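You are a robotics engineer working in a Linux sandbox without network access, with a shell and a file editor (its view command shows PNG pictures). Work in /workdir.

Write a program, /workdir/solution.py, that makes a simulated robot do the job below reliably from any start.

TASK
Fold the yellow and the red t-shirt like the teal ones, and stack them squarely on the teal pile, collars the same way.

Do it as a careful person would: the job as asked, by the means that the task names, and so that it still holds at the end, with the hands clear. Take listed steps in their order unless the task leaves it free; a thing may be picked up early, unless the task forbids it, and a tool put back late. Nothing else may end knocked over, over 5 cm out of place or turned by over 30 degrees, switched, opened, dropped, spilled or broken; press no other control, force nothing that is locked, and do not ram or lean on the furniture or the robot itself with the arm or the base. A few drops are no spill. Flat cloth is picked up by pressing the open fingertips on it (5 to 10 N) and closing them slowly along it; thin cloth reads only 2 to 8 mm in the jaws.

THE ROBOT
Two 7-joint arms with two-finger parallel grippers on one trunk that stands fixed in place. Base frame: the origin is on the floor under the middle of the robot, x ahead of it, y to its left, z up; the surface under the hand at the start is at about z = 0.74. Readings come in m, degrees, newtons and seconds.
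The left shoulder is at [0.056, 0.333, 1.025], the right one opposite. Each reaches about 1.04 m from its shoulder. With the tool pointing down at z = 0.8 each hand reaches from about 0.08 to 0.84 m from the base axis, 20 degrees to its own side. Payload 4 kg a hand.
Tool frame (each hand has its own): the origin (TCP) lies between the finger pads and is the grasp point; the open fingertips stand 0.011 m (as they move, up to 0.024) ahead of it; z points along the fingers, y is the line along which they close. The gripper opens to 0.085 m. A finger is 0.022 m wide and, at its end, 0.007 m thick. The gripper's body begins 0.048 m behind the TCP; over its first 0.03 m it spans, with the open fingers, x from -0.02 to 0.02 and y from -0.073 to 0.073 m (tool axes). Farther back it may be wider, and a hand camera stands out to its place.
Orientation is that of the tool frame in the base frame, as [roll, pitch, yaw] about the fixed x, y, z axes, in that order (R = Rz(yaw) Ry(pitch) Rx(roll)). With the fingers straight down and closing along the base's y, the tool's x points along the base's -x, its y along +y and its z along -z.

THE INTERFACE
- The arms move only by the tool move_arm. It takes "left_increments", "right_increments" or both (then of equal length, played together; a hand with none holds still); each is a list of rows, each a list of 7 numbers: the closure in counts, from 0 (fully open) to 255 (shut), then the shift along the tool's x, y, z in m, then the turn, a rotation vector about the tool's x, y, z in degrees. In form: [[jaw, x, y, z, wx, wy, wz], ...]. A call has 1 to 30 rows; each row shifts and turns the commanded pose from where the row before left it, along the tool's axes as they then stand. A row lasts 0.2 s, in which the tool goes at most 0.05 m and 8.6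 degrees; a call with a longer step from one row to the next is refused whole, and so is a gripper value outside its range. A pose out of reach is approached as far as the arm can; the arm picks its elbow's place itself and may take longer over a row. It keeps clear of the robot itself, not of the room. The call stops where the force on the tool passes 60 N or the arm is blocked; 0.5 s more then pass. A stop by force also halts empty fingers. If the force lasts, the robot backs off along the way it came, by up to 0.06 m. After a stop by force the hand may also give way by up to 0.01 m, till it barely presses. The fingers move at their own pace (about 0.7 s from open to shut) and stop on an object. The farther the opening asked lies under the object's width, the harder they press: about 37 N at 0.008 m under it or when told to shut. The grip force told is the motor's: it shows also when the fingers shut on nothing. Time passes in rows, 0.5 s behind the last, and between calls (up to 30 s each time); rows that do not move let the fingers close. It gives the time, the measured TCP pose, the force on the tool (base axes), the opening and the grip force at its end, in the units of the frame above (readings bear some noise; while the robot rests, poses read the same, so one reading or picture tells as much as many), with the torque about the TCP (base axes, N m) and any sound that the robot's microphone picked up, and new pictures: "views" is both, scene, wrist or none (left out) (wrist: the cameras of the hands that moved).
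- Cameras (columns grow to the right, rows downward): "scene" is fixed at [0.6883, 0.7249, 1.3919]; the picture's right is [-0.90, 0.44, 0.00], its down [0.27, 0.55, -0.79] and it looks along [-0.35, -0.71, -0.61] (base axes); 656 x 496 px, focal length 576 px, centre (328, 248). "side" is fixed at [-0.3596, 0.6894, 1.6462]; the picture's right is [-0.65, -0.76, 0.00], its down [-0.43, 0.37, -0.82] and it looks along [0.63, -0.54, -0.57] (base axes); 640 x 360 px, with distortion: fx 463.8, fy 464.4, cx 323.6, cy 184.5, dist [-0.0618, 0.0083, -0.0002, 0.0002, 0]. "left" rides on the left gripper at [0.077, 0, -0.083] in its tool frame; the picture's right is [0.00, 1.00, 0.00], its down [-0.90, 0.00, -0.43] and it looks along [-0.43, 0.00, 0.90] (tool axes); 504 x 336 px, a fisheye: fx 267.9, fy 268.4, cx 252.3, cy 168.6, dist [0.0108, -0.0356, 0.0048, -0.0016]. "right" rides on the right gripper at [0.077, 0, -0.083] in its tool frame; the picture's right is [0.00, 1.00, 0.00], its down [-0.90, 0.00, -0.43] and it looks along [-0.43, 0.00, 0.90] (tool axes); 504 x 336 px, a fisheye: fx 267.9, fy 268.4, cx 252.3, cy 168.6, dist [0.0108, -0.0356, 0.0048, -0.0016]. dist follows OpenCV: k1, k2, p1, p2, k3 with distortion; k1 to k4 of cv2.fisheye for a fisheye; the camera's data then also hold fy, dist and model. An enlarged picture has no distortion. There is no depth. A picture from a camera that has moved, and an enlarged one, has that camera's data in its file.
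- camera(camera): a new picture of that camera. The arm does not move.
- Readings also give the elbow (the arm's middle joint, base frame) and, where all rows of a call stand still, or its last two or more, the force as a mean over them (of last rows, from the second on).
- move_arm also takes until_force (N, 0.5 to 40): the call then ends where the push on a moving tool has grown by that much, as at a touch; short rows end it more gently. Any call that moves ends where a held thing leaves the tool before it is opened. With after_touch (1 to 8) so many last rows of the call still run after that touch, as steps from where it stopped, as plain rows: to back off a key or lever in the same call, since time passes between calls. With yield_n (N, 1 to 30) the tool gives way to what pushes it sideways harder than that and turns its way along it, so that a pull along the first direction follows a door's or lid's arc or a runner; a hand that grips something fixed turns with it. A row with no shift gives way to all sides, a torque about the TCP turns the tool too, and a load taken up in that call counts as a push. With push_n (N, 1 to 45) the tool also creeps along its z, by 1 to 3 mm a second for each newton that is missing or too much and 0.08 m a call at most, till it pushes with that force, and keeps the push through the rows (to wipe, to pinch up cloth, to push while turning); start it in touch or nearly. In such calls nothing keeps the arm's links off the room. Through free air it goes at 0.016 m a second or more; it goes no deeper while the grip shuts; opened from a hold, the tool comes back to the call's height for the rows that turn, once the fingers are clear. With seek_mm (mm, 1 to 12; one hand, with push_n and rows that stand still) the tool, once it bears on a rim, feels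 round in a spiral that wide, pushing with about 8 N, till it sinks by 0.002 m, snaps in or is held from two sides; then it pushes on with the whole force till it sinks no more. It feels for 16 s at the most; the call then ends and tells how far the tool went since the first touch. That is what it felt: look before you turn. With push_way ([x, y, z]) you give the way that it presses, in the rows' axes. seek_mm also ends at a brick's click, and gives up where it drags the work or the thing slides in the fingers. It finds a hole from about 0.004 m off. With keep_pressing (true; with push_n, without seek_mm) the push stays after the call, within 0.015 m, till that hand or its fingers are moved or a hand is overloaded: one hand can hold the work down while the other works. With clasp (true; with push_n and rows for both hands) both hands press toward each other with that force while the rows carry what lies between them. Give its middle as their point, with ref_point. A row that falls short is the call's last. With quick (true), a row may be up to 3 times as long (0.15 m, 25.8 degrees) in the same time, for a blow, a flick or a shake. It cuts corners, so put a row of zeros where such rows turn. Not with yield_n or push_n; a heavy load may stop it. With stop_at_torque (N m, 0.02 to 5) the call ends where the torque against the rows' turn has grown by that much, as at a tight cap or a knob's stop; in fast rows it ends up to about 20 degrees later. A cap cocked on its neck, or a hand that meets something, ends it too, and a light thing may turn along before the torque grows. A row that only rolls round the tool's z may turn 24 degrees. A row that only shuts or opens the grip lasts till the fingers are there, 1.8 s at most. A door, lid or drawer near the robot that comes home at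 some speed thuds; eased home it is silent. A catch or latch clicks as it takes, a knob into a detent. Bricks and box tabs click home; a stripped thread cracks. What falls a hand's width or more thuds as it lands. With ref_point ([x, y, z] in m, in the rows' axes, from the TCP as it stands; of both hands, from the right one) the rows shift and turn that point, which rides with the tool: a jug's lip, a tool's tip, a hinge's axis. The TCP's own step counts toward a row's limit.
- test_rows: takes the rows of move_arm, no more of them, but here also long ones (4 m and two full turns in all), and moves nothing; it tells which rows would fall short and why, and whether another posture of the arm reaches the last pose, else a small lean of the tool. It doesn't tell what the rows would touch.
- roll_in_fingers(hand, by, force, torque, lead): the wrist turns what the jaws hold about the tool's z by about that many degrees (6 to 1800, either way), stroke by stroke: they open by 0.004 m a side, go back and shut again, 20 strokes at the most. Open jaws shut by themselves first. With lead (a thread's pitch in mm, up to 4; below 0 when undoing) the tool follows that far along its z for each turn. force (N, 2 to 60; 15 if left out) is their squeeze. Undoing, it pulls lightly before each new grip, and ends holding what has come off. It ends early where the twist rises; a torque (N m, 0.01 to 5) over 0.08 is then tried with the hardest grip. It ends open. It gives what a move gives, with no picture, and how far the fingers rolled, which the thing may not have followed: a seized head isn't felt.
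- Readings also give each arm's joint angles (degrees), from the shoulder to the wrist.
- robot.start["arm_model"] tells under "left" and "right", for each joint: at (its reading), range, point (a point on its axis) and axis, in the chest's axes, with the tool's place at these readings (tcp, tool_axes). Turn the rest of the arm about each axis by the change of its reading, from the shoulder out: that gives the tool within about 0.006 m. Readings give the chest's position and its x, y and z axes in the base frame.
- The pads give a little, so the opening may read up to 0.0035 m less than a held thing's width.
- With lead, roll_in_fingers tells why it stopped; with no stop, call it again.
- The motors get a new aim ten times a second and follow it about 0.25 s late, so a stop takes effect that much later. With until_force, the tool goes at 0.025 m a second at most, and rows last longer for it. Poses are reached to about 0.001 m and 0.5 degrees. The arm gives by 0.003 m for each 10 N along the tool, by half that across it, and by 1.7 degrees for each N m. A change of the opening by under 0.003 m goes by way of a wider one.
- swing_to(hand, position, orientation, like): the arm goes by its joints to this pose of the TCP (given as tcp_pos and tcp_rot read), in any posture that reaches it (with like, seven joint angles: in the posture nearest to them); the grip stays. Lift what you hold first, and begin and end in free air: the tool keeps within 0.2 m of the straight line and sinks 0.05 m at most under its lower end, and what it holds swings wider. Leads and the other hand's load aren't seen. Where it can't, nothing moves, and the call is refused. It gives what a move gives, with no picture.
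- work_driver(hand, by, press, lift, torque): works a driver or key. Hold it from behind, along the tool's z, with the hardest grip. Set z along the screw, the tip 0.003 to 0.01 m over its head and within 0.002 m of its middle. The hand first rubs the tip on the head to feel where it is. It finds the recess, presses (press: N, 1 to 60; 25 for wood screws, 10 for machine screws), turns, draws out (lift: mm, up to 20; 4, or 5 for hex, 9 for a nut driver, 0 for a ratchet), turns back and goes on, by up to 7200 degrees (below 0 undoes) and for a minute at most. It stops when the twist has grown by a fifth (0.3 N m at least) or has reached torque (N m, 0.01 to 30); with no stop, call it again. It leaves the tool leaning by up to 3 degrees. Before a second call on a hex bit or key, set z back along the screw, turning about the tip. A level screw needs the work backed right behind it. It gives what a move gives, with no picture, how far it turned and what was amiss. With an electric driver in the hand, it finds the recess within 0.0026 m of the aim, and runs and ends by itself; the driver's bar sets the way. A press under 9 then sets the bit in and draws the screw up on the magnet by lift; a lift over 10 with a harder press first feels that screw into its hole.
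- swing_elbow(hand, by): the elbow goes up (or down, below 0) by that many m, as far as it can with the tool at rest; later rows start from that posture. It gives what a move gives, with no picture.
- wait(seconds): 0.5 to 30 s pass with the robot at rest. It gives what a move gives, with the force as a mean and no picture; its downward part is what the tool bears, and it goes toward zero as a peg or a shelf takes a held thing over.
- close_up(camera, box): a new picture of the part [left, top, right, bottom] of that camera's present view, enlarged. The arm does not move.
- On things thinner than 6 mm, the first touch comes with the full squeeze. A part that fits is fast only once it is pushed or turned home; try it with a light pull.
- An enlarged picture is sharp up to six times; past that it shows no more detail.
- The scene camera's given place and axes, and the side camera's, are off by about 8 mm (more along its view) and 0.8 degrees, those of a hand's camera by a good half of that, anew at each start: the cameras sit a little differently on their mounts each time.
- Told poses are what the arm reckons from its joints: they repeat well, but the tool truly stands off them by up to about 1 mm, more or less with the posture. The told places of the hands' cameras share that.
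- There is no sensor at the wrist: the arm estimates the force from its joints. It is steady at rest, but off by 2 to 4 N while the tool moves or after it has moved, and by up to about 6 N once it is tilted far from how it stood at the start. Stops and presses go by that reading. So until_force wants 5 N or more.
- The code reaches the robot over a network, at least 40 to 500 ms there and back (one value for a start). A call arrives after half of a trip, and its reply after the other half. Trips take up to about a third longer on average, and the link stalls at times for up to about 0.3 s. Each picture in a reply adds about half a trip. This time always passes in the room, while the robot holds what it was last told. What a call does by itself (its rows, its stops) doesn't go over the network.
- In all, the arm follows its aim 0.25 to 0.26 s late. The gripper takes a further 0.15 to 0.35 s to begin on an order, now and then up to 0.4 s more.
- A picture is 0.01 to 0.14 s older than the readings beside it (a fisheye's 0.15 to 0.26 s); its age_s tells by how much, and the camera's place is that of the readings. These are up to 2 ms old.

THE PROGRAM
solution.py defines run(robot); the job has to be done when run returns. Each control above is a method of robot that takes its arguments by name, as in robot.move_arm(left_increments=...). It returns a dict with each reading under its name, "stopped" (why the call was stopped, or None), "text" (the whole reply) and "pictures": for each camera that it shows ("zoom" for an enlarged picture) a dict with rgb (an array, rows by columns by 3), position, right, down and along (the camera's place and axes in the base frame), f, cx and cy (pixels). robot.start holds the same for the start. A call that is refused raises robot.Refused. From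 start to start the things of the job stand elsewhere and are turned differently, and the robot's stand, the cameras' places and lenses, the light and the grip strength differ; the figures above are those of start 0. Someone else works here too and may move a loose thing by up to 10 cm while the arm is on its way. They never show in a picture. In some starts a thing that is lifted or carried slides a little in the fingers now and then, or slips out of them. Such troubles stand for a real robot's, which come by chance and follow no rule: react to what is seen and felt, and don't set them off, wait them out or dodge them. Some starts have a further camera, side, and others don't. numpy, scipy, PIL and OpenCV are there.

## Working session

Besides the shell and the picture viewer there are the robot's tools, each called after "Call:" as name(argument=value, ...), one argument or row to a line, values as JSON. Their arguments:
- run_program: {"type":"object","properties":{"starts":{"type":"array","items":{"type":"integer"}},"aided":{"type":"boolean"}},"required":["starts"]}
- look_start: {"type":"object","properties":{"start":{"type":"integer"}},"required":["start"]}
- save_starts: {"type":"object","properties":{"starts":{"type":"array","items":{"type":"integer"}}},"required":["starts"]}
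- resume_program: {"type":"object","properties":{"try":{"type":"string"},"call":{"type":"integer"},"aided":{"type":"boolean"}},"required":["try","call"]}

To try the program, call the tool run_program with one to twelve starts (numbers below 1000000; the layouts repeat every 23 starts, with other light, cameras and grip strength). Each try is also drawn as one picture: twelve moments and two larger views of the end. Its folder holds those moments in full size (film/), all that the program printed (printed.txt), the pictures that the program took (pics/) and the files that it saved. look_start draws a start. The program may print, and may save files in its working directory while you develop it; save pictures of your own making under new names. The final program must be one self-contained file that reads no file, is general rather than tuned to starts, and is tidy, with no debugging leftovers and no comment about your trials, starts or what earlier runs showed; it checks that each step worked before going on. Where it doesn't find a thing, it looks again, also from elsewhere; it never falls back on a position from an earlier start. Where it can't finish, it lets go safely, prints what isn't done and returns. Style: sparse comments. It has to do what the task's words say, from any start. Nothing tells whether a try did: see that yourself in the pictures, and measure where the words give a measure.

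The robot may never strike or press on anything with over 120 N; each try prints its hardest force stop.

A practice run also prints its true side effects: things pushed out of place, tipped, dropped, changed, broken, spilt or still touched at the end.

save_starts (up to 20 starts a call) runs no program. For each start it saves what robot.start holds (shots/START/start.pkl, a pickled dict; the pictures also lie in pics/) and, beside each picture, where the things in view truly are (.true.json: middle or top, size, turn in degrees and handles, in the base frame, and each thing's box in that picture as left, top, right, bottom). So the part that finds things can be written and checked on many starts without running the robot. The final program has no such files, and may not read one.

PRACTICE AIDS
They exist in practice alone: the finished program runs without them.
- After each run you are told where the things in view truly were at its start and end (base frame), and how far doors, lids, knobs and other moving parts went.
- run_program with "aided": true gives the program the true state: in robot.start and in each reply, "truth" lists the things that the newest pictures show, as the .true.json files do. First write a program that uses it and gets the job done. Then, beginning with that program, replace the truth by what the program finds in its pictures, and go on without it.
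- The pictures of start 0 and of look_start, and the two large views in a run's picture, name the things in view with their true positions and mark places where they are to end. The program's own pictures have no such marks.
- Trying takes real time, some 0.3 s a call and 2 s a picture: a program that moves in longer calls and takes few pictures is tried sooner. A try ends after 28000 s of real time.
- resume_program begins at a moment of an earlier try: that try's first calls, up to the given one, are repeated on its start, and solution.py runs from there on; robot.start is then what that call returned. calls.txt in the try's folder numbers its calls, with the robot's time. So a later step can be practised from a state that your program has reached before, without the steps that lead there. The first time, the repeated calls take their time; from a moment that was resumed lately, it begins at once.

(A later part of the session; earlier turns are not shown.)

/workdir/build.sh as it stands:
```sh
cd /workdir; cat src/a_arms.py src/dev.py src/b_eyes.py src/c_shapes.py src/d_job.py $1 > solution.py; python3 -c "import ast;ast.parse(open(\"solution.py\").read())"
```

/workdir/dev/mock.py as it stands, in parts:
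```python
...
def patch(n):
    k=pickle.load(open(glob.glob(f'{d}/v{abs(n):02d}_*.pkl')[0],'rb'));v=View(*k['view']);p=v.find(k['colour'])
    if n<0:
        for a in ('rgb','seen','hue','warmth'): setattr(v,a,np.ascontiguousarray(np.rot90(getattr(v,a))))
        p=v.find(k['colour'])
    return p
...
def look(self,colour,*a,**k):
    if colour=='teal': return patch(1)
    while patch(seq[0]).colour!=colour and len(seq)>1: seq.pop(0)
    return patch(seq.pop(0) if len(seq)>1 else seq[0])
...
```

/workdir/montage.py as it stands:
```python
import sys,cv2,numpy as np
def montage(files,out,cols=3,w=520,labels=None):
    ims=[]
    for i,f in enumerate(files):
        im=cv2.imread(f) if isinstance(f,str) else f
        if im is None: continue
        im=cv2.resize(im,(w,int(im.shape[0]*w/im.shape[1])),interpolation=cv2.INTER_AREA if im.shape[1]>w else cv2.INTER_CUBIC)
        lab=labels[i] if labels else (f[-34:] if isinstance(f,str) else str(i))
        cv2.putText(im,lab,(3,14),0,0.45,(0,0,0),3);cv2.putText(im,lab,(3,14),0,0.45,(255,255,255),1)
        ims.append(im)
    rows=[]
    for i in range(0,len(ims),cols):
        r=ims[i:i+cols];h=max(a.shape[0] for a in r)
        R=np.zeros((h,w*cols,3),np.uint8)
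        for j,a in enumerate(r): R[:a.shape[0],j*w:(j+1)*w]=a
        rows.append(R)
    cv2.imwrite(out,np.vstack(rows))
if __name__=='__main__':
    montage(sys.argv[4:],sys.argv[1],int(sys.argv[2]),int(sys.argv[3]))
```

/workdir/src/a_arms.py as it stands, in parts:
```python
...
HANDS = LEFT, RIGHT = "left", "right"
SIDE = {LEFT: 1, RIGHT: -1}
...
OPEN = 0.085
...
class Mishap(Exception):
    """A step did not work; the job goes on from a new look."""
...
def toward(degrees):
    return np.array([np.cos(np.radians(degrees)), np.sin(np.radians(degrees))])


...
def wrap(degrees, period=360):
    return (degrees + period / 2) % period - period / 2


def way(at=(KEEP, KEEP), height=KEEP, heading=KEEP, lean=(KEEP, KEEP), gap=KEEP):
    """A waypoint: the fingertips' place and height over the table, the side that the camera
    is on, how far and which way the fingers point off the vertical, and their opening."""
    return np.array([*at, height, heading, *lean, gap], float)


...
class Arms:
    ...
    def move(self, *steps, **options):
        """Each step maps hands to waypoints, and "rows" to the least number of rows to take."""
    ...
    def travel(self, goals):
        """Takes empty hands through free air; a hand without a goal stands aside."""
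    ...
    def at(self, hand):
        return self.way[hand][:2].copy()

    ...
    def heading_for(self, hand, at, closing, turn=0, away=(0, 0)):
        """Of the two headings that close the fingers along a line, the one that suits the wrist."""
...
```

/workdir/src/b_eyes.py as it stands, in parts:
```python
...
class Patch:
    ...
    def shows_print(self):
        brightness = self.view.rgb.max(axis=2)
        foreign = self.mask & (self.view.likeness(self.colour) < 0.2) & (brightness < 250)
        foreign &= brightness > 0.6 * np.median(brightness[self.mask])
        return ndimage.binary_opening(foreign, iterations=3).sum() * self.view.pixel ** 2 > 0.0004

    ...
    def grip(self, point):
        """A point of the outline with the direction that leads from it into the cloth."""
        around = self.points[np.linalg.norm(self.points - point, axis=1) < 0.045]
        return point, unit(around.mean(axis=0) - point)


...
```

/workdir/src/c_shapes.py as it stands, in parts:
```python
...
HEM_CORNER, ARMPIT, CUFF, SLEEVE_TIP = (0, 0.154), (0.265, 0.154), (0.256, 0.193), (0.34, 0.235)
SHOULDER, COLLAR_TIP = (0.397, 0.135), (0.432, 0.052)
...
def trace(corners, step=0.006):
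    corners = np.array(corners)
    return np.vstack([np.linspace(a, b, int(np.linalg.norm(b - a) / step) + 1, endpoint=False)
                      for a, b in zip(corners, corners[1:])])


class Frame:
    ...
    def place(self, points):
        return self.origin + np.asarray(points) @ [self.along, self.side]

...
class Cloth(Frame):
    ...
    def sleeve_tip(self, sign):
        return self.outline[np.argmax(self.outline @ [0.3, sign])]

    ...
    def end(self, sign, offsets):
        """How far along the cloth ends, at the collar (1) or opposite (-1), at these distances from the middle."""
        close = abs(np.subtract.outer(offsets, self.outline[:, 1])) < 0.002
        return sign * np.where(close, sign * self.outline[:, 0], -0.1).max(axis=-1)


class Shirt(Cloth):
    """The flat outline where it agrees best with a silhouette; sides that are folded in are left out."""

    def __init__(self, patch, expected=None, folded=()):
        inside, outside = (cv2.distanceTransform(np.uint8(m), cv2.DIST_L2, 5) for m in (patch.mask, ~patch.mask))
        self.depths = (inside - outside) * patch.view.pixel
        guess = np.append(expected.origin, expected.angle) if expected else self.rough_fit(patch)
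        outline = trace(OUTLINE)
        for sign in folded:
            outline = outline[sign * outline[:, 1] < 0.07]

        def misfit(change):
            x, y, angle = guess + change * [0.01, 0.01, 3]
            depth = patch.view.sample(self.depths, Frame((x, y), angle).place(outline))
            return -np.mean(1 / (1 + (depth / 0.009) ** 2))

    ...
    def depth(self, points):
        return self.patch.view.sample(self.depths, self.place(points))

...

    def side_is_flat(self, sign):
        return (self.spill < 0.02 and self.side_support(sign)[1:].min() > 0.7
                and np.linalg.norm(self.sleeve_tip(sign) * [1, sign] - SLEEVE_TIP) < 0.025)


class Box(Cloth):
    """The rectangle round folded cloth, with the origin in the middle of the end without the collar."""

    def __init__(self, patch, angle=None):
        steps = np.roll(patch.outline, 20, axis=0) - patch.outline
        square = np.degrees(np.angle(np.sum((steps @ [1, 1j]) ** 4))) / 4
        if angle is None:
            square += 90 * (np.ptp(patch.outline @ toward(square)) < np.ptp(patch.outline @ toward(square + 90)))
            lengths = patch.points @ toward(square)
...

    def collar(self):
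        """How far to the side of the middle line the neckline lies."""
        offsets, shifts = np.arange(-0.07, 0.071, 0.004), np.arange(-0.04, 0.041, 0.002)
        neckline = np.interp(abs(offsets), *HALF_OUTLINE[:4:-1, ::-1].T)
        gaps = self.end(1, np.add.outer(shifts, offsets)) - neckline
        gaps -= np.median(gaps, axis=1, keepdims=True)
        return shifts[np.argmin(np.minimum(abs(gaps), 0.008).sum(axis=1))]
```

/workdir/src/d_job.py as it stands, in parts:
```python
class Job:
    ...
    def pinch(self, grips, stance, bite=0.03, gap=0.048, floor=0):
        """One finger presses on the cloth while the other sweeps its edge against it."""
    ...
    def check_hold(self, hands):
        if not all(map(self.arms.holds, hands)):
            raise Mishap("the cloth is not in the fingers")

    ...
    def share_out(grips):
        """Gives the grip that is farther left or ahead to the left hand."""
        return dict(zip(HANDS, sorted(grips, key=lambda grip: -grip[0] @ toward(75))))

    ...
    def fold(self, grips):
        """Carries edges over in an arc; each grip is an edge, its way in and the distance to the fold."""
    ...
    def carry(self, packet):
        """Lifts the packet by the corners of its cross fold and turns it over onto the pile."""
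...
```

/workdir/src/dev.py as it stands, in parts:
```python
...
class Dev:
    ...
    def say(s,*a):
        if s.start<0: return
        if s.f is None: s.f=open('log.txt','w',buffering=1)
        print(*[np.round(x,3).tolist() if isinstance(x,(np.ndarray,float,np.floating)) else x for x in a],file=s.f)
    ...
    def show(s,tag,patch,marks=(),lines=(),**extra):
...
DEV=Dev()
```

```bash
cd /workdir && cat src/d_job.py && cat show.sh && cat dev/mock.py
```

```text
class Job:
    def __init__(self, robot):
        self.arms = Arms(robot)
        DEV.arms = self.arms  # DEV
        self.eyes = Eyes(robot, self.arms)
        self.near = self.front = self.centre = self.pile = None
        self.pile_height = 0.04
        self.stacked = []

    def survey(self):
        """Finds the pile and a free place to work at, and feels the heights of both."""
        arms, eyes = self.arms, self.eyes
        for forward in (0.47, 0.38):
            if arms.swing({h: way((forward, 0.33 * SIDE[h]), 0.33, 0, (0, 0)) for h in HANDS}):
                break
        teal = eyes.search("teal")
        heaps = [eyes.search(colour) for colour in COLOURS]
        outer = max(heaps, key=lambda heap: heap.high[1])
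        eyes.calibrate(LEFT, outer.colour, outer.centre)
        eyes.calibrate(RIGHT, "teal", teal.centre)
        self.find_pile(teal)
        self.near = self.pile.patch.low[0] - 0.01
        self.front = max(self.near + 0.03, 0.3)
        self.centre = eyes.middle = np.array(
            [self.near + 0.22, max(min(0, outer.high[1] - 0.27), self.pile.patch.high[1] + 0.3)])
        arms.table += self.feel((self.near + 0.15, self.pile.patch.high[1] + 0.18))
        self.pile_height = self.feel(self.pile.centre)
        DEV.say("survey", arms.table, self.pile_height, self.centre)  # DEV

    def find_pile(self, last_seen):
        patch = self.eyes.look("teal", last_seen.low, last_seen.high, height=self.pile_height - 0.015)
        self.pile = Box(patch, self.pile and self.pile.angle)
        DEV.show("pile", patch, centre=self.pile.centre, size=np.array([self.pile.length, self.pile.width]))  # DEV

    def feel(self, spot):
        self.arms.travel({RIGHT: way(spot, 0.15, 0, (0, 0), 0)})
        self.arms.move({RIGHT: way(height=0.09)})
        self.arms.move({RIGHT: way(height=-0.04), "rows": 26}, until_force=7)
        height = self.arms.way[RIGHT][2]
        self.arms.move({RIGHT: way(height=0.15)})
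        return height

    def look(self, colour, around=None):
        if around is None:
            return self.eyes.look(colour, (self.front - 0.04, self.centre[1]), self.centre)
        return self.eyes.look(colour, around - 0.11, around + 0.11, height=0.012)

    def stance(self, grips, turn):
        middle = np.mean([edge for edge, _ in grips.values()], axis=0)
        stance = {}
        for hand, (edge, inward) in grips.items():
            distance = 2 * np.linalg.norm(edge - middle)
            away = unit(edge - middle) * (distance < 0.3)
            stance[hand] = (self.arms.heading_for(hand, edge, inward, turn, away),
                            -away * np.interp(distance, (0.14, 0.22), (10, 0)))
        return stance

    def pinch(self, grips, stance, bite=0.03, gap=0.048, floor=0):
        """One finger presses on the cloth while the other sweeps its edge against it."""
        arms = self.arms
        arms.travel({h: way(edge + inward * (bite - gap / 2), 0.1, *stance[h], gap)
                     for h, (edge, inward) in grips.items()})
        loose = dict(grips)
        for deeper in (0, 0.012):
            if deeper:
                arms.move(*({h: way(edge + inward * (reach - gap / 2), height, gap=gap)
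                             for h, (edge, inward) in loose.items()} | {"rows": 2}
                            for reach, height in ((bite, 0.004), (bite, 0.03), (bite + deeper, 0.03))))
            shut = {h: way(edge + inward * (bite + deeper - 0.002), gap=0) for h, (edge, inward) in loose.items()}
            arms.move(*({h: way(height=floor + height) for h in loose} for height in (0.025, 0, 0)),
                      {**shut, "rows": 6}, {"rows": 2})
            DEV.say("pinch", *[arms.state[h + "_gripper_width"] * 1000 for h in loose])  # DEV
            loose = {h: grip for h, grip in loose.items() if not arms.holds(h, 0.0018)}
            if not loose:
                break
        self.check_hold(grips)

    def check_hold(self, hands):
        if not all(map(self.arms.holds, hands)):
            raise Mishap("the cloth is not in the fingers")

    def let_go(self):
        """Lays down what still hangs from a hand, drawing it out from side to side."""
        arms = self.arms
        for hand in HANDS:
            if not arms.holds(hand) or arms.way[hand][2] < 0.17:
                arms.move({hand: way(gap=0.04), "rows": 3}, {hand: way(height=max(arms.way[hand][2], 0.2))})
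        carrying = [h for h in HANDS if arms.way[h][6] == 0]
        if len(carrying) == 2:
            shift = self.centre - (arms.at(LEFT) + arms.at(RIGHT)) / 2
            arms.move({h: way(arms.at(h) + shift, 0.4) for h in HANDS}, {h: way(height=0.15) for h in HANDS},
                      {h: way(gap=0.04) for h in HANDS})
        elif carrying:
            hand, other = HANDS if LEFT in carrying else HANDS[::-1]
            sideways = np.array([0, SIDE[hand]])
            arms.move({hand: way(height=0.5), other: way((0.42, self.centre[1] + 0.5 * SIDE[other]), 0.3, 0, (0, 0))},
                      {hand: way(self.centre - 0.22 * sideways, lean=(0, 0))},
                      {hand: way(self.centre + 0.25 * sideways, 0.01)}, {hand: way(gap=0.04)}, {hand: way(height=0.15)})

    def shove(self, start, goal, turn, floor=0):
        """Slides and turns cloth under the open fingertips."""
        arms = self.arms
        hand = min(HANDS, key=lambda h: max(np.linalg.norm(p - arms.shoulder[h][:2]) for p in (start, goal)))
        heading = bearing(start - arms.shoulder[hand][:2]) - turn / 3
        arms.travel({hand: way(start, floor + 0.14, heading, (0, 0), OPEN)})
        arms.move({hand: way(height=floor + 0.045)})
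        arms.move({hand: way(height=floor - 0.002), "rows": 10}, until_force=7)
        aside = [{hand: way((start[0], goal[1]))}] if abs(goal[1] - start[1]) > 0.2 else []
        arms.move(*aside, {hand: way(goal, heading=heading + turn), "rows": 3}, {"rows": 1},
                  {hand: way(height=floor + 0.13)})

    @staticmethod
    def share_out(grips):
        """Gives the grip that is farther left or ahead to the left hand."""
        return dict(zip(HANDS, sorted(grips, key=lambda grip: -grip[0] @ toward(75))))

    def lay(self, patch, grips, flip=False, depth=None):
        """Lifts the cloth by two points and draws it out over the table; depth is how far it will hang."""
        arms, grips = self.arms, self.share_out(grips)
        DEV.show("side" if depth else "lay", patch, grips.values(), flip=flip)  # DEV
        between = grips[LEFT][0] - grips[RIGHT][0]
        outward = ((patch.centre - grips[LEFT][0]) @ across(between) > 0) != flip
        line = toward(90 if depth or outward else 102)
        travel = across(line) * (-1 if outward else 1)
        if depth:
            end, hang = np.array([self.front + (depth if outward else 0.02), self.centre[1]]), depth + 0.03
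        else:
            end, hang = self.centre + ([0.26, 0] if outward else [-0.14, -0.06]), 0.46
        turn = wrap(bearing(line) - bearing(between))
        stance = self.stance(grips, turn)
        self.pinch(grips, stance, 0.03 if depth else 0.035)

        def both(span, back, height, gap=KEEP):
            return {h: way(end - back * travel + SIDE[h] * span / 2 * line, height, stance[h][0] + turn,
                           -SIDE[h] * line * np.linalg.norm(stance[h][1]), gap) for h in HANDS}

        span = np.linalg.norm(arms.at(LEFT) - arms.at(RIGHT))
        arms.move({h: way(height=0.09) for h in HANDS}, both(span - 0.015, 0.75 * hang, hang))
        arms.move(both(0.58, 0.75 * hang, hang), until_force=5)
        span = np.linalg.norm(arms.at(LEFT) - arms.at(RIGHT)) - 0.008
        self.check_hold(HANDS)
        DEV.say("span", span)  # DEV
        arms.move(both(span, hang + 0.01, hang), both(span, 0.035, 0.04), both(span, 0, 0.008))
        self.check_hold(HANDS)
        arms.move({**both(span, 0, 0.008, 0.045), "rows": 2}, {"rows": 1}, both(span, -0.01, 0.11))
        return arms.at(LEFT), arms.at(RIGHT)

    def lay_by_side(self, shirt, sign):
        hem = shirt.hem_corner(sign)[0] + 0.016
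        edges = (hem, sign * shirt.edge(sign, hem)), shirt.shoulder(sign) + [-0.016, sign * 0.022]
        grips = [(shirt.place(edge), -sign * shirt.side) for edge in edges]
        return self.lay(shirt.patch, grips, shirt.patch.shows_print(), SHOULDER[1] + SLEEVE_TIP[1])

    def open_further(self, patch, held):
        if held:
            corners = patch.far_corners(*held)
            if np.linalg.norm(held[0] - held[1]) > 0.43:
                # Held by opposite corners, the cloth lies doubled; two neighbouring ones open it.
                corners = max(zip(held, corners), key=lambda pair: abs((pair[1] - pair[0])[0]))
            if np.linalg.norm(corners[0] - corners[1]) > 0.15:
                return self.lay(patch, map(patch.grip, corners))
        ends = patch.diameter()
        askew = wrap(90 - bearing(ends[0] - ends[1]), 180)
        if abs(askew) > 50 or np.linalg.norm(patch.centre - self.centre) > 0.1:
            return self.shove(patch.centre, self.centre, askew)
        return self.lay(patch, map(patch.grip, ends))

    def spread(self, colour):
        """Lays the shirt face down and crosswise; returns it with the side whose sleeve lies flat."""
        held, by_side = None, False
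        for _ in range(10):
            shirt = Shirt(self.look(colour))
            DEV.say("fit", shirt.angle, shirt.cover, shirt.spill, *[x for g in (1, -1) for x in (shirt.side_support(g), shirt.sleeve_tip(g))])  # DEV
            sides = [sign for sign in (1, -1) if shirt.side_is_open(sign)]
            if by_side:
                free = -int(np.sign(shirt.local(held[0])[1]))
                if shirt.side_is_flat(free) and not shirt.patch.shows_print():
                    return Shirt(shirt.patch, shirt, [-free]), free
                if shirt.cover > 0.85 and shirt.spill < 0.04:
                    sides = [free]
            try:
                if sides:
                    held = self.lay_by_side(shirt, max(sides, key=lambda sign: shirt.side_support(sign).sum()))
                else:
                    held = self.open_further(shirt.patch, held)
                by_side = bool(sides)
            except Mishap as mishap:
                DEV.say("MISHAP", mishap)  # DEV
                by_side = False
                if max(self.arms.way[h][2] for h in HANDS) > 0.17:
                    held = None
                self.let_go()
        raise Mishap("it does not come to lie flat")

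    def fold(self, grips):
        """Carries edges over in an arc; each grip is an edge, its way in and the distance to the fold."""
        arms = self.arms
        grips = self.share_out(grips) if len(grips) == 2 else {LEFT if grips[0][0][1] > 0 else RIGHT: grips[0]}
        edges = {h: grip[:2] for h, grip in grips.items()}
        stance = self.stance(edges, 0)
        self.pinch(edges, stance)
        arc, push, lift = [{}, {}, {}, {}], {}, {}
        for hand, (edge, inward, flap) in grips.items():
            start, goal = arms.at(hand), edge + (2 * flap - 0.012) * inward
            distance = np.linalg.norm(goal - start)
            for step, share, rise, lean in zip(arc, (0.16, 0.5, 0.83, 1), (0.26, 0.39, 0.26, 0), (0, 15, 30, 35)):
                step[hand] = way(start + share * (goal - start), 0.014 + rise * distance,
                                 lean=stance[hand][1] - lean * inward)
            push[hand], lift[hand] = way(goal + 0.03 * inward), way(goal + 0.04 * inward, 0.11)
        arms.move(*arc)
        arms.move({**{h: way(gap=0.028) for h in grips}, "rows": 2}, {"rows": 1}, push, lift)

    def fold_side(self, cloth, sign, sleeve, lines):
        """Folds a side in by the hem and the sleeve, along a line given by its distance at these two."""
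        hem = cloth.end(-1, sign * (cloth.edge(sign, 0.03) - 0.02)).clip(-0.015, 0.015) + 0.017
        points = (hem, sign * cloth.edge(sign, hem)), sleeve
        grips = [(cloth.place(point), -sign * cloth.side, abs(point[1]) - line) for point, line in zip(points, lines)]
        DEV.show("fold", cloth.patch, [g[:2] for g in grips], [cloth.place(np.c_[[0, 0.4], sign * np.array(lines)])], flaps=np.array([g[2] for g in grips]))  # DEV
        self.fold(grips)
        box = Box(self.look(cloth.colour), cloth.angle)
        DEV.say("folded", box.width, box.length, box.overhang, "collar", box.collar(), *[box.edge(g, np.arange(0.02, 0.39, 0.06)) - g * box.collar() for g in (sign, -sign)])  # DEV
        return box

    def fold_sides(self, shirt, sign):
        """The second sleeve was held and lies tucked under; it is taken doubled."""
        width = self.pile.width
        box = self.fold_side(shirt, sign, shirt.sleeve_tip(sign), (width / 2, width / 2 + 0.004))
        lengths = np.arange(0.04, 0.39, 0.02)
        first = np.polyfit(lengths, box.edge(sign, lengths), 1)
        box = self.fold_side(box, -sign, (0.355, -sign * box.edge(-sign, 0.355)), width - np.polyval(first, (0.02, 0.36)))
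        DEV.show("strip", box.patch)  # DEV
        if abs(box.width - width) > 0.035:
            raise Mishap("the sides are folded askew")
        return box

    def fold_in_half(self, strip):
        angle = self.pile.angle + 180
        self.shove(strip.centre, (self.front + 0.225, self.centre[1] - 0.02), wrap(angle - strip.angle))
        strip = Box(self.look(strip.colour), angle)
        offsets = np.array([1, -1]) * (strip.width / 2 - 0.026)
        grips = [(strip.place((hem, offset)), strip.along, strip.length - hem - self.pile.length + 0.004)
                 for hem, offset in zip(strip.end(-1, offsets), offsets)]
        DEV.show("turned", strip.patch, [g[:2] for g in grips], size=np.array([strip.length, strip.width, strip.overhang, strip.collar()]), angle=strip.angle)  # DEV
        self.fold(grips)
        box = Box(self.look(strip.colour, strip.place((0.32, 0))), strip.angle)
        if abs(box.length + 0.01 - self.pile.length) > 0.03 or box.overhang > 0.025:
            DEV.show("packet", box.patch, size=np.array([box.length, box.width, box.overhang]))  # DEV
            raise Mishap("the cross fold is askew")
        return box

    def carry(self, packet):
        """Lifts the packet by the corners of its cross fold and turns it over onto the pile."""
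        arms, pile = self.arms, self.pile
        top = self.pile_height + 0.022 * len(self.stacked)
        path = [(pile.length + 0.02, 0.26), (pile.length + 0.02, 0.21), (pile.length - 0.01, 0.185),
                (0.14, 0.12), (0.075, 0.055), (0.05, 0.02)]
        half = packet.width / 2 - 0.024
        turn = wrap(pile.angle + 180 - packet.angle)

        def both(length, height, gap=KEEP):
            return {h: way(pile.place((length, SIDE[h] * half)), top + height, pile.angle - 90, gap=gap) for h in HANDS}

        slant = next((a for a in range(40, 60, 2) if not any(
            arms.strain(LEFT, both(*point)[LEFT][:3] + [0, 0, arms.table], -a * pile.side) for point in path)), 60)
        grips = {h: (packet.place((0, -SIDE[h] * half)), packet.along) for h in HANDS}
        DEV.show("carry", packet.patch, grips.values(), size=np.array([packet.length, packet.width, packet.overhang]), slant=slant)  # DEV
        heading = pile.angle - 90 - turn
        self.pinch(grips, {LEFT: (heading, slant * packet.side), RIGHT: (heading, -10 * packet.side)}, 0.038, 0.055, 0.002)
        arms.move(*({h: way(arms.at(h) + on * packet.along, height) for h in HANDS}
                    for on, height in ((0.055, 0.135), (0.13, top + path[0][1]))), both(*path[0]), {"rows": 2})
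        arms.raise_elbow(RIGHT)
        self.check_hold(HANDS)
        arms.move(*(both(*point) for point in path[1:]))
        arms.move({**both(0.035, 0.022, 0.035), "rows": 3}, both(0.01, 0.024), both(0.01, 0.09), both(0.1, 0.16))

    def stack(self, packet):
        colour = packet.colour
        if not self.stacked:
            self.find_pile(self.pile.patch)
        self.carry(packet)
        pile, floor = self.pile, self.pile_height + 0.008 * len(self.stacked)
        for attempt in range(3):
            box = Box(self.eyes.look(colour, pile.patch.low, pile.patch.high, height=self.pile_height + 0.02 * len(self.stacked) + 0.012), pile.angle)
            DEV.show("placed", box.patch, lines=[pile.place([(0, pile.width / 2), (0, -pile.width / 2), (pile.length, -pile.width / 2), (pile.length, pile.width / 2)])], size=np.array([box.length, box.width, box.overhang, box.collar()]), off=box.centre - pile.centre, turn=box.angle - pile.angle)  # DEV
            if attempt == 0:
                self.pat(box, floor)
            elif attempt == 1 and (np.linalg.norm(box.centre - pile.centre) > 0.01 or abs(box.angle - pile.angle) > 4):
                self.shove(box.centre, pile.centre, pile.angle - box.angle, floor)
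            else:
                break
        self.stacked.append(colour)

    def pat(self, box, floor):
        arms = self.arms
        arms.travel({RIGHT: way(box.place((0.02, 0)), floor + 0.12, box.angle, (0, 0), OPEN)})
        for aside in (0.028, -0.028):
            arms.move({RIGHT: way(box.place((0.018, aside)), floor + 0.06)}, {RIGHT: way(height=floor + 0.03)})
            arms.move({RIGHT: way(height=floor - 0.005), "rows": 7}, until_force=8)
            arms.move({RIGHT: way(height=floor + 0.07)})

    def do(self, colour):
        for _ in range(1):
            try:
                return self.stack(self.fold_in_half(self.fold_sides(*self.spread(colour))))
            except Mishap as mishap:
                DEV.say("MISHAP", mishap)  # DEV
                self.let_go()
        raise Mishap(f"the {colour} t-shirt could not be folded")


def run(robot):
    robot = DEV.wrap(robot)  # DEV
    job = Job(robot)
    try:
        job.survey()
        for colour in COLOURS:
            job.do(colour)
    except Exception:
        DEV.say(traceback.format_exc())
# usage: show.sh TRY [pattern] [cols] [width]
t=$1; for d in runs/${t}_start*; do echo == $d; grep -v '^  \[' $d/log.txt | grep -v '^calib\|^survey\|_pile\|^  File\|^    \|^Traceback' | cut -c1-200; done
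# smoke test: kinematic robot + recorded silhouettes.  usage: mock.py [solution.py] [run dir] [view numbers...]
import sys,glob,pickle
src=sys.argv[1] if len(sys.argv)>1 else 'solution.py'
exec(open(src).read())
d=sys.argv[2] if len(sys.argv)>2 else 'runs/022_start30'
seq=[int(a) for a in sys.argv[3:]] or [2,3,4,5,6,9,-9,12,13,14,14,15,16,17,20,21,24,-24,26,27,28,29,29,29]
def patch(n):
    k=pickle.load(open(glob.glob(f'{d}/v{abs(n):02d}_*.pkl')[0],'rb'));v=View(*k['view']);p=v.find(k['colour'])
    if n<0:
        for a in ('rgb','seen','hue','warmth'): setattr(v,a,np.ascontiguousarray(np.rot90(getattr(v,a))))
        p=v.find(k['colour'])
    return p
class Robot:
    class Refused(Exception): pass
    start=pickle.load(open('shots/7/start.pkl','rb'))
    def __init__(s): s.st=dict(s.start,text='',stopped=None);s.n=0
    def move_arm(s,**k):
        s.n+=1
        for h in HANDS:
            rows=k.get(h+'_increments') or []
            assert len(rows)<=30
            for r in rows:
                assert 0<=r[0]<=255 and np.isfinite(r).all(),r
                R=Rotation.from_euler('xyz',s.st[h+'_tcp_rot'],degrees=True);p=s.st[h+'_tcp_pos']+R.apply(r[1:4])
                if 'until_force' in k and (p[2]<(.80 if p[1]<-.3 else .764) or abs(R.apply(r[1:4])[1])>.01): break
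                s.st[h+'_tcp_pos']=p;s.st[h+'_tcp_rot']=(R*Rotation.from_rotvec(r[4:],degrees=True)).as_euler('xyz',degrees=True)
                s.st[h+'_gripper_width']=max(.003,.085*(1-r[0]/255))
        return dict(s.st)
    def swing_to(s,hand,position,orientation,like): s.st[hand+'_tcp_pos']=np.array(position);s.st[hand+'_tcp_rot']=orientation;s.st[hand+'_joint angles']=like;return dict(s.st)
    def swing_elbow(s,**k): return dict(s.st)
    def wait(s,**k): return dict(s.st)
    def camera(s,**k): return dict(s.st)
def look(self,colour,*a,**k):
    if colour=='teal': return patch(1)
    while patch(seq[0]).colour!=colour and len(seq)>1: seq.pop(0)
    return patch(seq.pop(0) if len(seq)>1 else seq[0])
Eyes.look=look;Eyes.search=lambda self,c,*a,**k:patch({'teal':1,'yellow':2,'red':15}[c])
if 'DEV' in globals():
    Dev.say=lambda s,*a:print(*a) if str(a[0]).startswith(('MISHAP','Trace')) else None
    Dev.show=lambda s,tag,*a,**k:print(tag,end=' ')
r=Robot();run(r);print('\ncalls',r.n)
```

```bash
cd /workdir && ls -t tmp dev | head -40; cat dev/off.py; cat rows.py; ls runs | tail -30
```

```text
dev:
mock.py
t_fit.py
off.py
chk_col.py
lib1.py
e12.py
e11.py
e10.py
e9.py
e8.py
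e7.py
e6.py
e5.py
e4.py
e3.py
e2.py
e1.py
lib0.py

tmp:
m.png
t.py
sw.py
m2.png
import sys,glob,pickle,os
sys.path.insert(0,'/workdir')
exec(''.join(open('/workdir/src/'+f).read() for f in ('a_arms.py','dev.py','b_eyes.py','c_shapes.py')))
from montage import montage
def load(f,colour=None):
    d=pickle.load(open(f,'rb'));v=View(*d['view'])
    colour=colour or d.get('colour')
    if colour is None: return max([p for p in (v.find('yellow'),v.find('red')) if p],key=lambda p:p.area),d
    return v.find(colour),d
def draw(patch,lines=(),marks=(),crop=0.04):
    v=patch.view;im=v.rgb[...,::-1].copy();px=lambda p:tuple(int(round(q)) for q in ((np.array(p)-v.low)/v.pixel)[::-1])
    for l in lines: cv2.polylines(im,[np.array([px(p) for p in l])],True,(255,255,255),1,cv2.LINE_AA)
    for p in marks: cv2.circle(im,px(p),5,(255,60,0),2)
    if crop:
        a,b=np.maximum(px(patch.low-crop),0),px(patch.high+crop);im=im[a[1]:b[1],a[0]:b[0]]
    return im
import sys,glob,cv2,numpy as np,re
t,pat,w=sys.argv[1],sys.argv[2],int(sys.argv[3]);sel=sys.argv[4:]
R=[]
for d in sorted(glob.glob(f'runs/{t}_start*')):
    s=d.split('start')[-1]
    if sel and s not in sel: continue
    fs=[f for f in sorted(glob.glob(d+'/v*.jpg')) if re.search(pat,f.split('/')[-1])]
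    n=1920//w
    for k in range(0,len(fs),n):
        row=np.zeros((w,n*w,3),np.uint8)
        for i,f in enumerate(fs[k:k+n]):
            im=cv2.resize(cv2.imread(f),(w,w),interpolation=cv2.INTER_AREA);lab=s+' '+f.split('/')[-1][:-4]
            cv2.putText(im,lab,(3,14),0,0.45,(0,0,0),3);cv2.putText(im,lab,(3,14),0,0.45,(255,255,255),1);row[:,i*w:(i+1)*w]=im
        R.append(row)
R=np.vstack(R);R=R[:,:np.nonzero(R.any(axis=(0,2)))[0].max()+1];cv2.imwrite('tmp/m.png',R)
020_start26
020_start30
021_start24
021_start25
021_start26
021_start28
021_start30
021_start31
022_start24
022_start25
022_start26
022_start28
022_start30
022_start31
023_start24
023_start25
023_start26
023_start30
023_start31
023_start33
023_start41
023_start43
024_start24
024_start25
024_start26
024_start30
024_start31
024_start33
024_start41
024_start43
```

```bash
cd /workdir && cat tmp/t.py; python3 rows.py 024 'fold|strip|turned|carry|packet|placed' 190 24 41 26 43
```

```text
exec(open('dev/off.py').read())
R=[]
for d in sorted(glob.glob('runs/02[124]_start*')):
    a=sorted(glob.glob(d+'/v*.pkl'))
    for i,f in enumerate(a):
        if i>1 and 'side' in a[i-1] and 'fold' not in a[i-2]:
            p,k=load(f);s=Shirt(p)
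            if s.cover<.9: continue
            free=max((1,-1),key=lambda g:g*s.sleeve_tip(g)[1])
            parts=[(g,e) for g in (free,-free) for e in (((0.407,0.105),COLLAR_TIP),((0,0),(0,.14)),((.01,.154),(0.2,.154)))]+[(free,(CUFF,SLEEVE_TIP,SHOULDER))]
            e=np.array([np.sqrt(np.mean(s.depth(trace(c)*[1,g])**2)) for g,c in parts])*1000
            R.append((np.sqrt(np.mean(e**2)),f[5:8]+'/'+f[14:20]+' '+' '.join(str(int(x)) for x in e),cv2.resize(draw(p,[s.place(OUTLINE)],crop=.02),(240,215))))
R.sort(key=lambda r:r[0]);print(np.round([r[0] for r in R],1))
montage([r[2] for r in R],'tmp/m.png',8,240,[r[1] for r in R])
```

View /workdir/tmp/m.png

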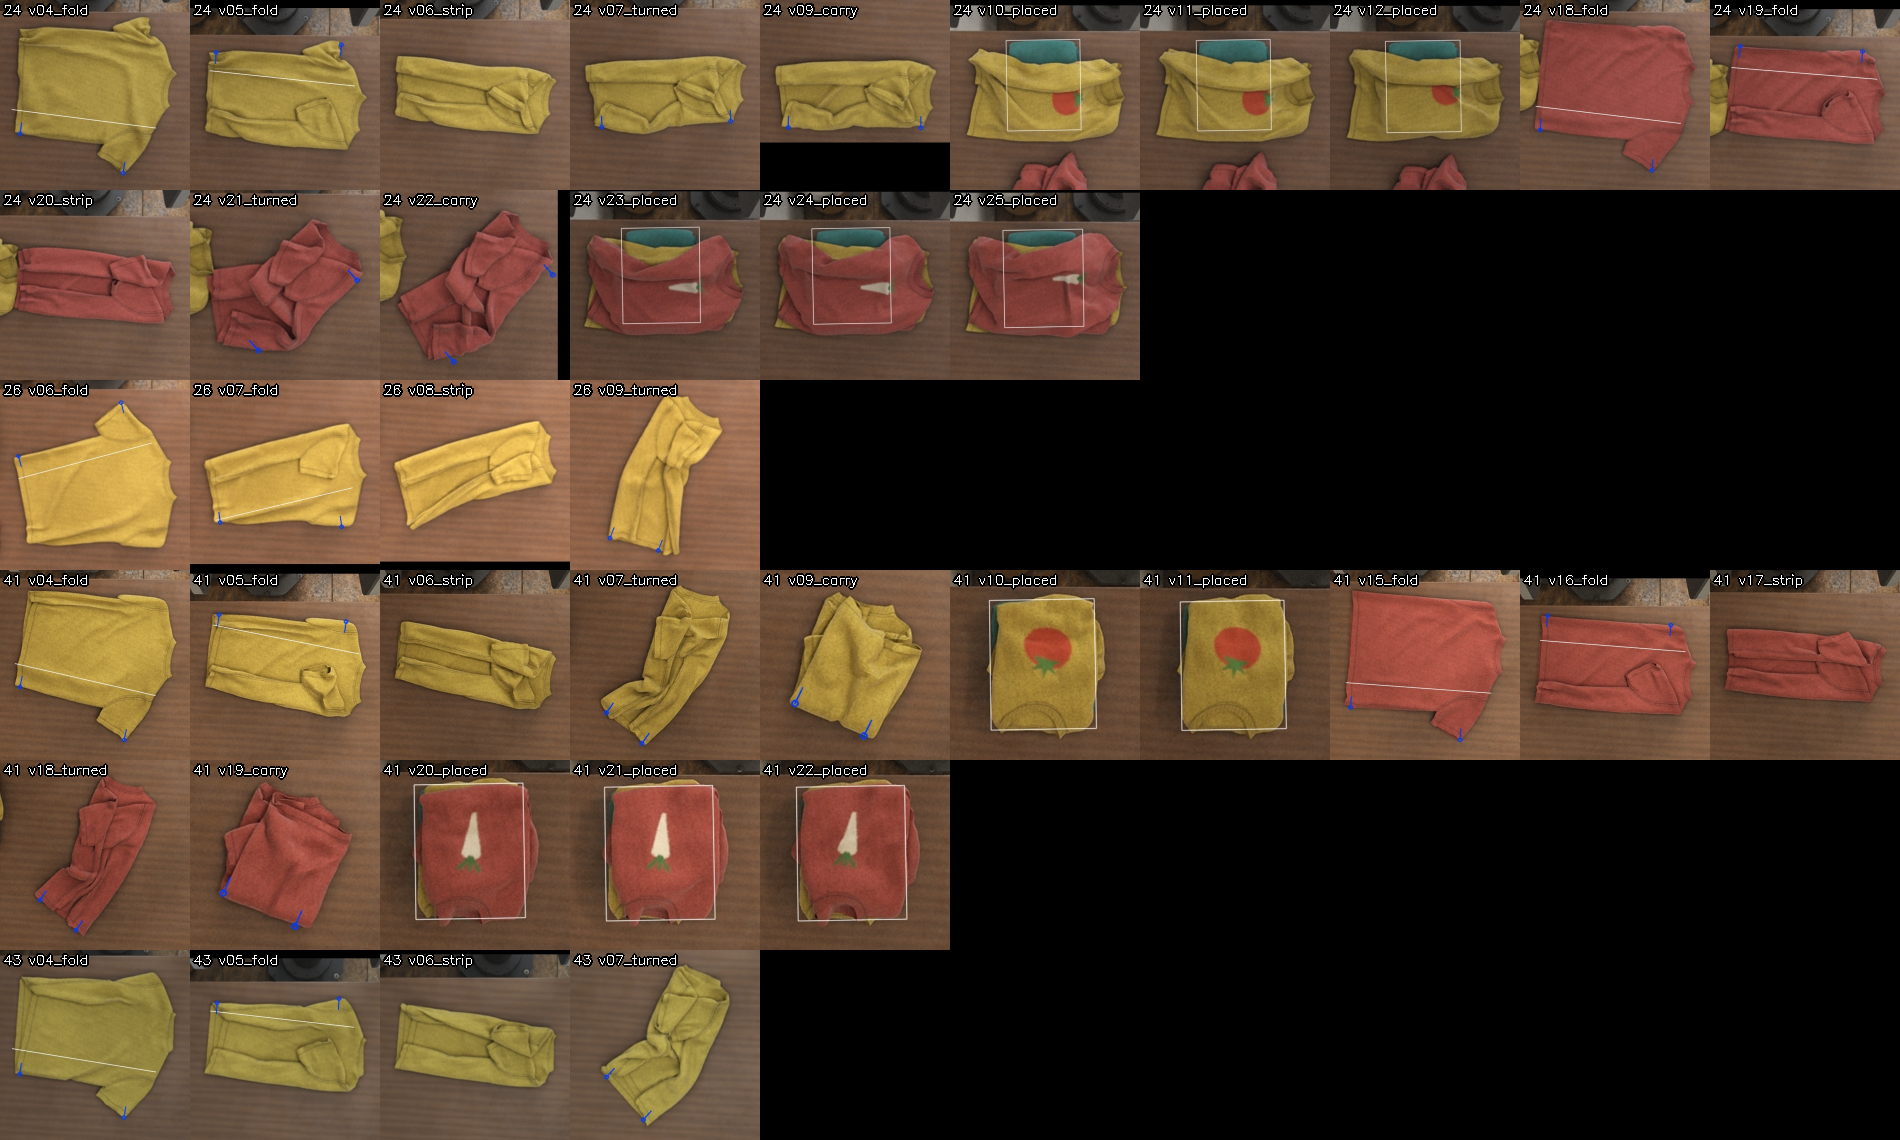

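```bash
cd /workdir && ls -la src && grep -n "def " src/d_job.py | head -40
```

```text
total 72
drwxr-xr-x 2 agent agent  4096 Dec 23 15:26 .
drwxr-xr-x 9 agent agent  4096 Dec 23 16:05 ..
-rw-r--r-- 1 agent agent 10761 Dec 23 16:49 a_arms.py
-rw-r--r-- 1 agent agent  8626 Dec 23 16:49 b_eyes.py
-rw-r--r-- 1 agent agent  7576 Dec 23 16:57 c_shapes.py
-rw-r--r-- 1 agent agent 17899 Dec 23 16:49 d_job.py
-rw-r--r-- 1 agent agent  3331 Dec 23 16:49 dev.py
-rw-r--r-- 1 agent agent  4961 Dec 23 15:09 j1.py
2:    def __init__(self, robot):
10:    def survey(self):
30:    def find_pile(self, last_seen):
35:    def feel(self, spot):
43:    def look(self, colour, around=None):
48:    def stance(self, grips, turn):
58:    def pinch(self, grips, stance, bite=0.03, gap=0.048, floor=0):
78:    def check_hold(self, hands):
82:    def let_go(self):
100:    def shove(self, start, goal, turn, floor=0):
113:    def share_out(grips):
117:    def lay(self, patch, grips, flip=False, depth=None):
133:        def both(span, back, height, gap=KEEP):
148:    def lay_by_side(self, shirt, sign):
154:    def open_further(self, patch, held):
168:    def spread(self, colour):
195:    def fold(self, grips):
213:    def fold_side(self, cloth, sign, sleeve, lines):
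224:    def fold_sides(self, shirt, sign):
236:    def fold_in_half(self, strip):
251:    def carry(self, packet):
260:        def both(length, height, gap=KEEP):
276:    def stack(self, packet):
293:    def pat(self, box, floor):
301:    def do(self, colour):
311:def run(robot):
```

```bash
cd /workdir && rm src/j1.py && python3 - <<'EOF'
import re
def sub(path, old, new):
    s=open(path).read(); assert s.count(old)==1,(s.count(old),old); open(path,'w').write(s.replace(old,new))
def between(path,a,b,new):
    s=open(path).read(); i=s.index(a); j=s.index(b,i) if b else len(s); open(path,'w').write(s[:i]+new+s[j:])
C='src/c_shapes.py';J='src/d_job.py'
s=open(C).read(); i=s.index('    def collar(self):'); collar=s[i:].rstrip()+'\n'; s=s[:i].rstrip()+'\n\n\n'
s=s.replace('''\n\nclass Shirt(Cloth):''','\n'+collar+'''\n\nclass Shirt(Cloth):''');open(C,'w').write(s)
between(C,'    def side_is_flat','class Box','''    def misfit(self, sign):
        """How far the cloth's edge strays from the flat outline, leaving out the other side's sleeve."""
        body = ((0.407, 0.105), COLLAR_TIP), ((0, 0), (0, 0.14)), ((0.01, ARMPIT[1]), (0.2, ARMPIT[1]))
        stretches = [trace(ends) * [1, side] for ends in body for side in (1, -1)]
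        stretches.append(trace((CUFF, SLEEVE_TIP, SHOULDER)) * [1, sign])
        return np.sqrt(np.mean([np.mean(self.depth(stretch) ** 2) for stretch in stretches]))


''')
sub(J,'''        for _ in range(10):
            shirt''','''        for attempt in range(10):
            shirt''')
sub(J,'''                if shirt.side_is_flat(free) and not shirt.patch.shows_print():''','''                DEV.say("misfit", shirt.misfit(free) * 1000)  # DEV
                if shirt.misfit(free) < np.interp(attempt, (4, 9), (0.0076, 0.011)) and not shirt.patch.shows_print():''')
sub(J,'''        arms.move({**both(span, 0, 0.008, 0.045), "rows": 2}, {"rows": 1}, both(span, -0.01, 0.11))''',
'''        arms.move({**both(span, 0, 0.008, 0.035), "rows": 2}, {"rows": 1}, both(span, -0.035, 0.02), both(span, -0.04, 0.11))''')
sub(J,'''        return arms.at(LEFT), arms.at(RIGHT)''','''        return [end + SIDE[h] * span / 2 * line for h in HANDS]''')
sub(J,'''        aside = [{hand: way((start[0], goal[1]))}] if abs(goal[1] - start[1]) > 0.2 else []
        arms.move(*aside, {hand: way(goal, heading=heading + turn), "rows": 3}, {"rows": 1},
                  {hand: way(height=floor + 0.13)})''','''        aside = [{hand: way((start[0], goal[1]))}] if abs(goal[1] - start[1]) > 0.2 else []
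        DEV.say("shove at", arms.way[hand][2], floor)  # DEV
        arms.move({hand: way(height=arms.way[hand][2] - 0.001 if floor else min(arms.way[hand][2] - 0.001, 0.008))}, *aside,
                  {hand: way(goal, heading=heading + turn), "rows": 3}, {"rows": 1}, {hand: way(height=floor + 0.13)})''')
between(J,'    def fold(self, grips):','    def carry(','''    def fold(self, grips):
        """Carries edges over in an arc. A grip is an edge, its way in, its distance to the fold and its landing height."""
        arms, grips = self.arms, self.share_out(grips)
        edges = {h: grip[:2] for h, grip in grips.items()}
        stance = self.stance(edges, 0)
        self.pinch(edges, stance)
        arc, wipe, lift = [{}, {}, {}, {}], {}, {}
        for hand, (edge, inward, flap, landing) in grips.items():
            start, goal = arms.at(hand), edge + (2 * flap - 0.012) * inward
            distance = np.linalg.norm(goal - start)
            slant = np.interp(goal[0] + 0.2 * inward[0], (0.12, 0.28), (5, 35))
            for step, share, rise, lean in zip(arc, (0.16, 0.5, 0.83, 1), (0.26, 0.39, 0.26, 0), (0, 0.43, 0.86, 1)):
                step[hand] = way(start + share * (goal - start), max(0.014 + rise * distance, landing),
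                                 lean=stance[hand][1] - lean * slant * inward)
            wipe[hand], lift[hand] = way(goal + 0.035 * inward, landing + 0.012), way(goal + 0.045 * inward, 0.12)
        arms.move(*arc)
        self.check_hold(HANDS)
        arms.move({**{h: way(gap=0.03) for h in grips}, "rows": 2}, {"rows": 2}, wipe, lift)

    def fold_side(self, cloth, sign, sleeve, lines, landing):
        """Folds a side in by the hem and the sleeve, along a line given by its distance at these two."""
        hem = cloth.end(-1, sign * (cloth.edge(sign, 0.03) - 0.02)).clip(-0.015, 0.015) + 0.017
        points = (hem, sign * cloth.edge(sign, hem)), sleeve
        grips = [(cloth.place(point), -sign * cloth.side, abs(point[1]) - line, height)
                 for point, line, height in zip(points, lines, (0.014, landing))]
        DEV.show("fold", cloth.patch, [g[:2] for g in grips], [cloth.place(np.c_[[0, 0.4], sign * np.array(lines)])], flaps=np.array([g[2] for g in grips]), lines_=np.array(lines), collar=cloth.collar(), sign=sign, frame=np.append(cloth.origin, cloth.angle))  # DEV
        self.fold(grips)
        box = Box(self.look(cloth.colour), cloth.angle)
        DEV.say("folded", box.width, box.length, box.overhang, "collar", box.collar(), *[box.edge(g, np.arange(0.02, 0.39, 0.06)) - g * box.collar() for g in (sign, -sign)])  # DEV
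        return box

    def fold_sides(self, shirt, sign):
        """The second sleeve was held and lies tucked under; it is taken doubled."""
        width = self.pile.width + 0.004
        neck = sign * np.clip(shirt.collar(), -0.012, 0.012)
        box = self.fold_side(shirt, sign, shirt.sleeve_tip(sign), (width / 2 - 0.002, width / 2 + neck), 0.016)
        lengths = np.arange(0.04, 0.39, 0.02)
        lines = width - np.polyval(np.polyfit(lengths, box.edge(sign, lengths), 1), (0.02, 0.36))
        lines += np.clip((width / 2 - sign * box.collar() - lines[1]) / 2, -0.006, 0.006)
        box = self.fold_side(box, -sign, (0.355, -sign * box.edge(-sign, 0.355)), lines, 0.028)
        DEV.show("strip", box.patch)  # DEV
        if abs(box.width - width) > 0.035:
            raise Mishap("the sides are folded askew")
        return box

    def turn(self, strip, goal, angle):
        """Swings the strip round under the open fingertips of both hands."""
        arms, turn = self.arms, wrap(angle - strip.angle)
        arm = {h: 0.14 * SIDE[h] * np.sign(strip.along[1]) for h in HANDS}
        heading = {h: arms.heading_for(h, strip.centre + arm[h] * strip.along, strip.side, turn) for h in HANDS}

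        def both(share, height):
            middle, along = strip.centre + share * (goal - strip.centre), toward(strip.angle + share * turn)
            return {h: way(middle + arm[h] * along, height, heading[h] + share * turn, (0, 0), OPEN) for h in HANDS}

        arms.travel(both(0, 0.12))
        arms.move(both(0, 0.035), {**both(0, 0.002), "rows": 3}, {"rows": 2})
        arms.move(*(both(share, 0.002) for share in np.linspace(0, 1, 15)[1:]), {"rows": 2}, both(1, 0.12))
        return Box(self.look(strip.colour, None), angle)

    def fold_in_half(self, strip):
        angle = self.pile.angle + 180 - 20 * np.sign(strip.along[1])
        strip = self.turn(strip, np.array([max(0.55, self.near + 0.22), self.centre[1] / 2 + 0.05]), angle)
        offsets = np.array([1, -1]) * (strip.width / 2 - 0.026)
        grips = [(strip.place((hem, offset)), strip.along, strip.length - hem - self.pile.length + 0.008, 0.03)
                 for hem, offset in zip(strip.end(-1, offsets), offsets)]
        DEV.show("turned", strip.patch, [g[:2] for g in grips], size=np.array([strip.length, strip.width, strip.overhang, strip.collar()]), angle=strip.angle)  # DEV
        if strip.length < 0.39 or abs(strip.width - self.pile.width) > 0.04:
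            raise Mishap("the strip did not turn as a whole")
        self.fold(grips)
        box = Box(self.look(strip.colour, strip.place((0.32, 0))), strip.angle)
        if abs(box.length + 0.01 - self.pile.length) > 0.03 or box.overhang > 0.025:
            DEV.show("packet", box.patch, size=np.array([box.length, box.width, box.overhang]))  # DEV
            raise Mishap("the cross fold is askew")
        return box

''')
sub(J,'''pile.place((length, SIDE[h] * half))''','''pile.place((length - 0.005, SIDE[h] * half))''')
EOF
cat > ed.py <<'EOF'
def sub(path, old, new):
    s=open(path).read(); assert s.count(old)==1,(s.count(old),old); open(path,'w').write(s.replace(old,new))
def between(path,a,b,new):
    s=open(path).read(); i=s.index(a); j=s.index(b,i) if b else len(s); open(path,'w').write(s[:i]+new+s[j:])
A='src/a_arms.py';B='src/b_eyes.py';C='src/c_shapes.py';J='src/d_job.py'
EOF
sh build.sh && python3 dev/mock.py
```

```text
pile lay lay side fold fold strip turned pile carry placed placed lay lay side fold fold strip turned carry placed placed placed 
calls 104
```

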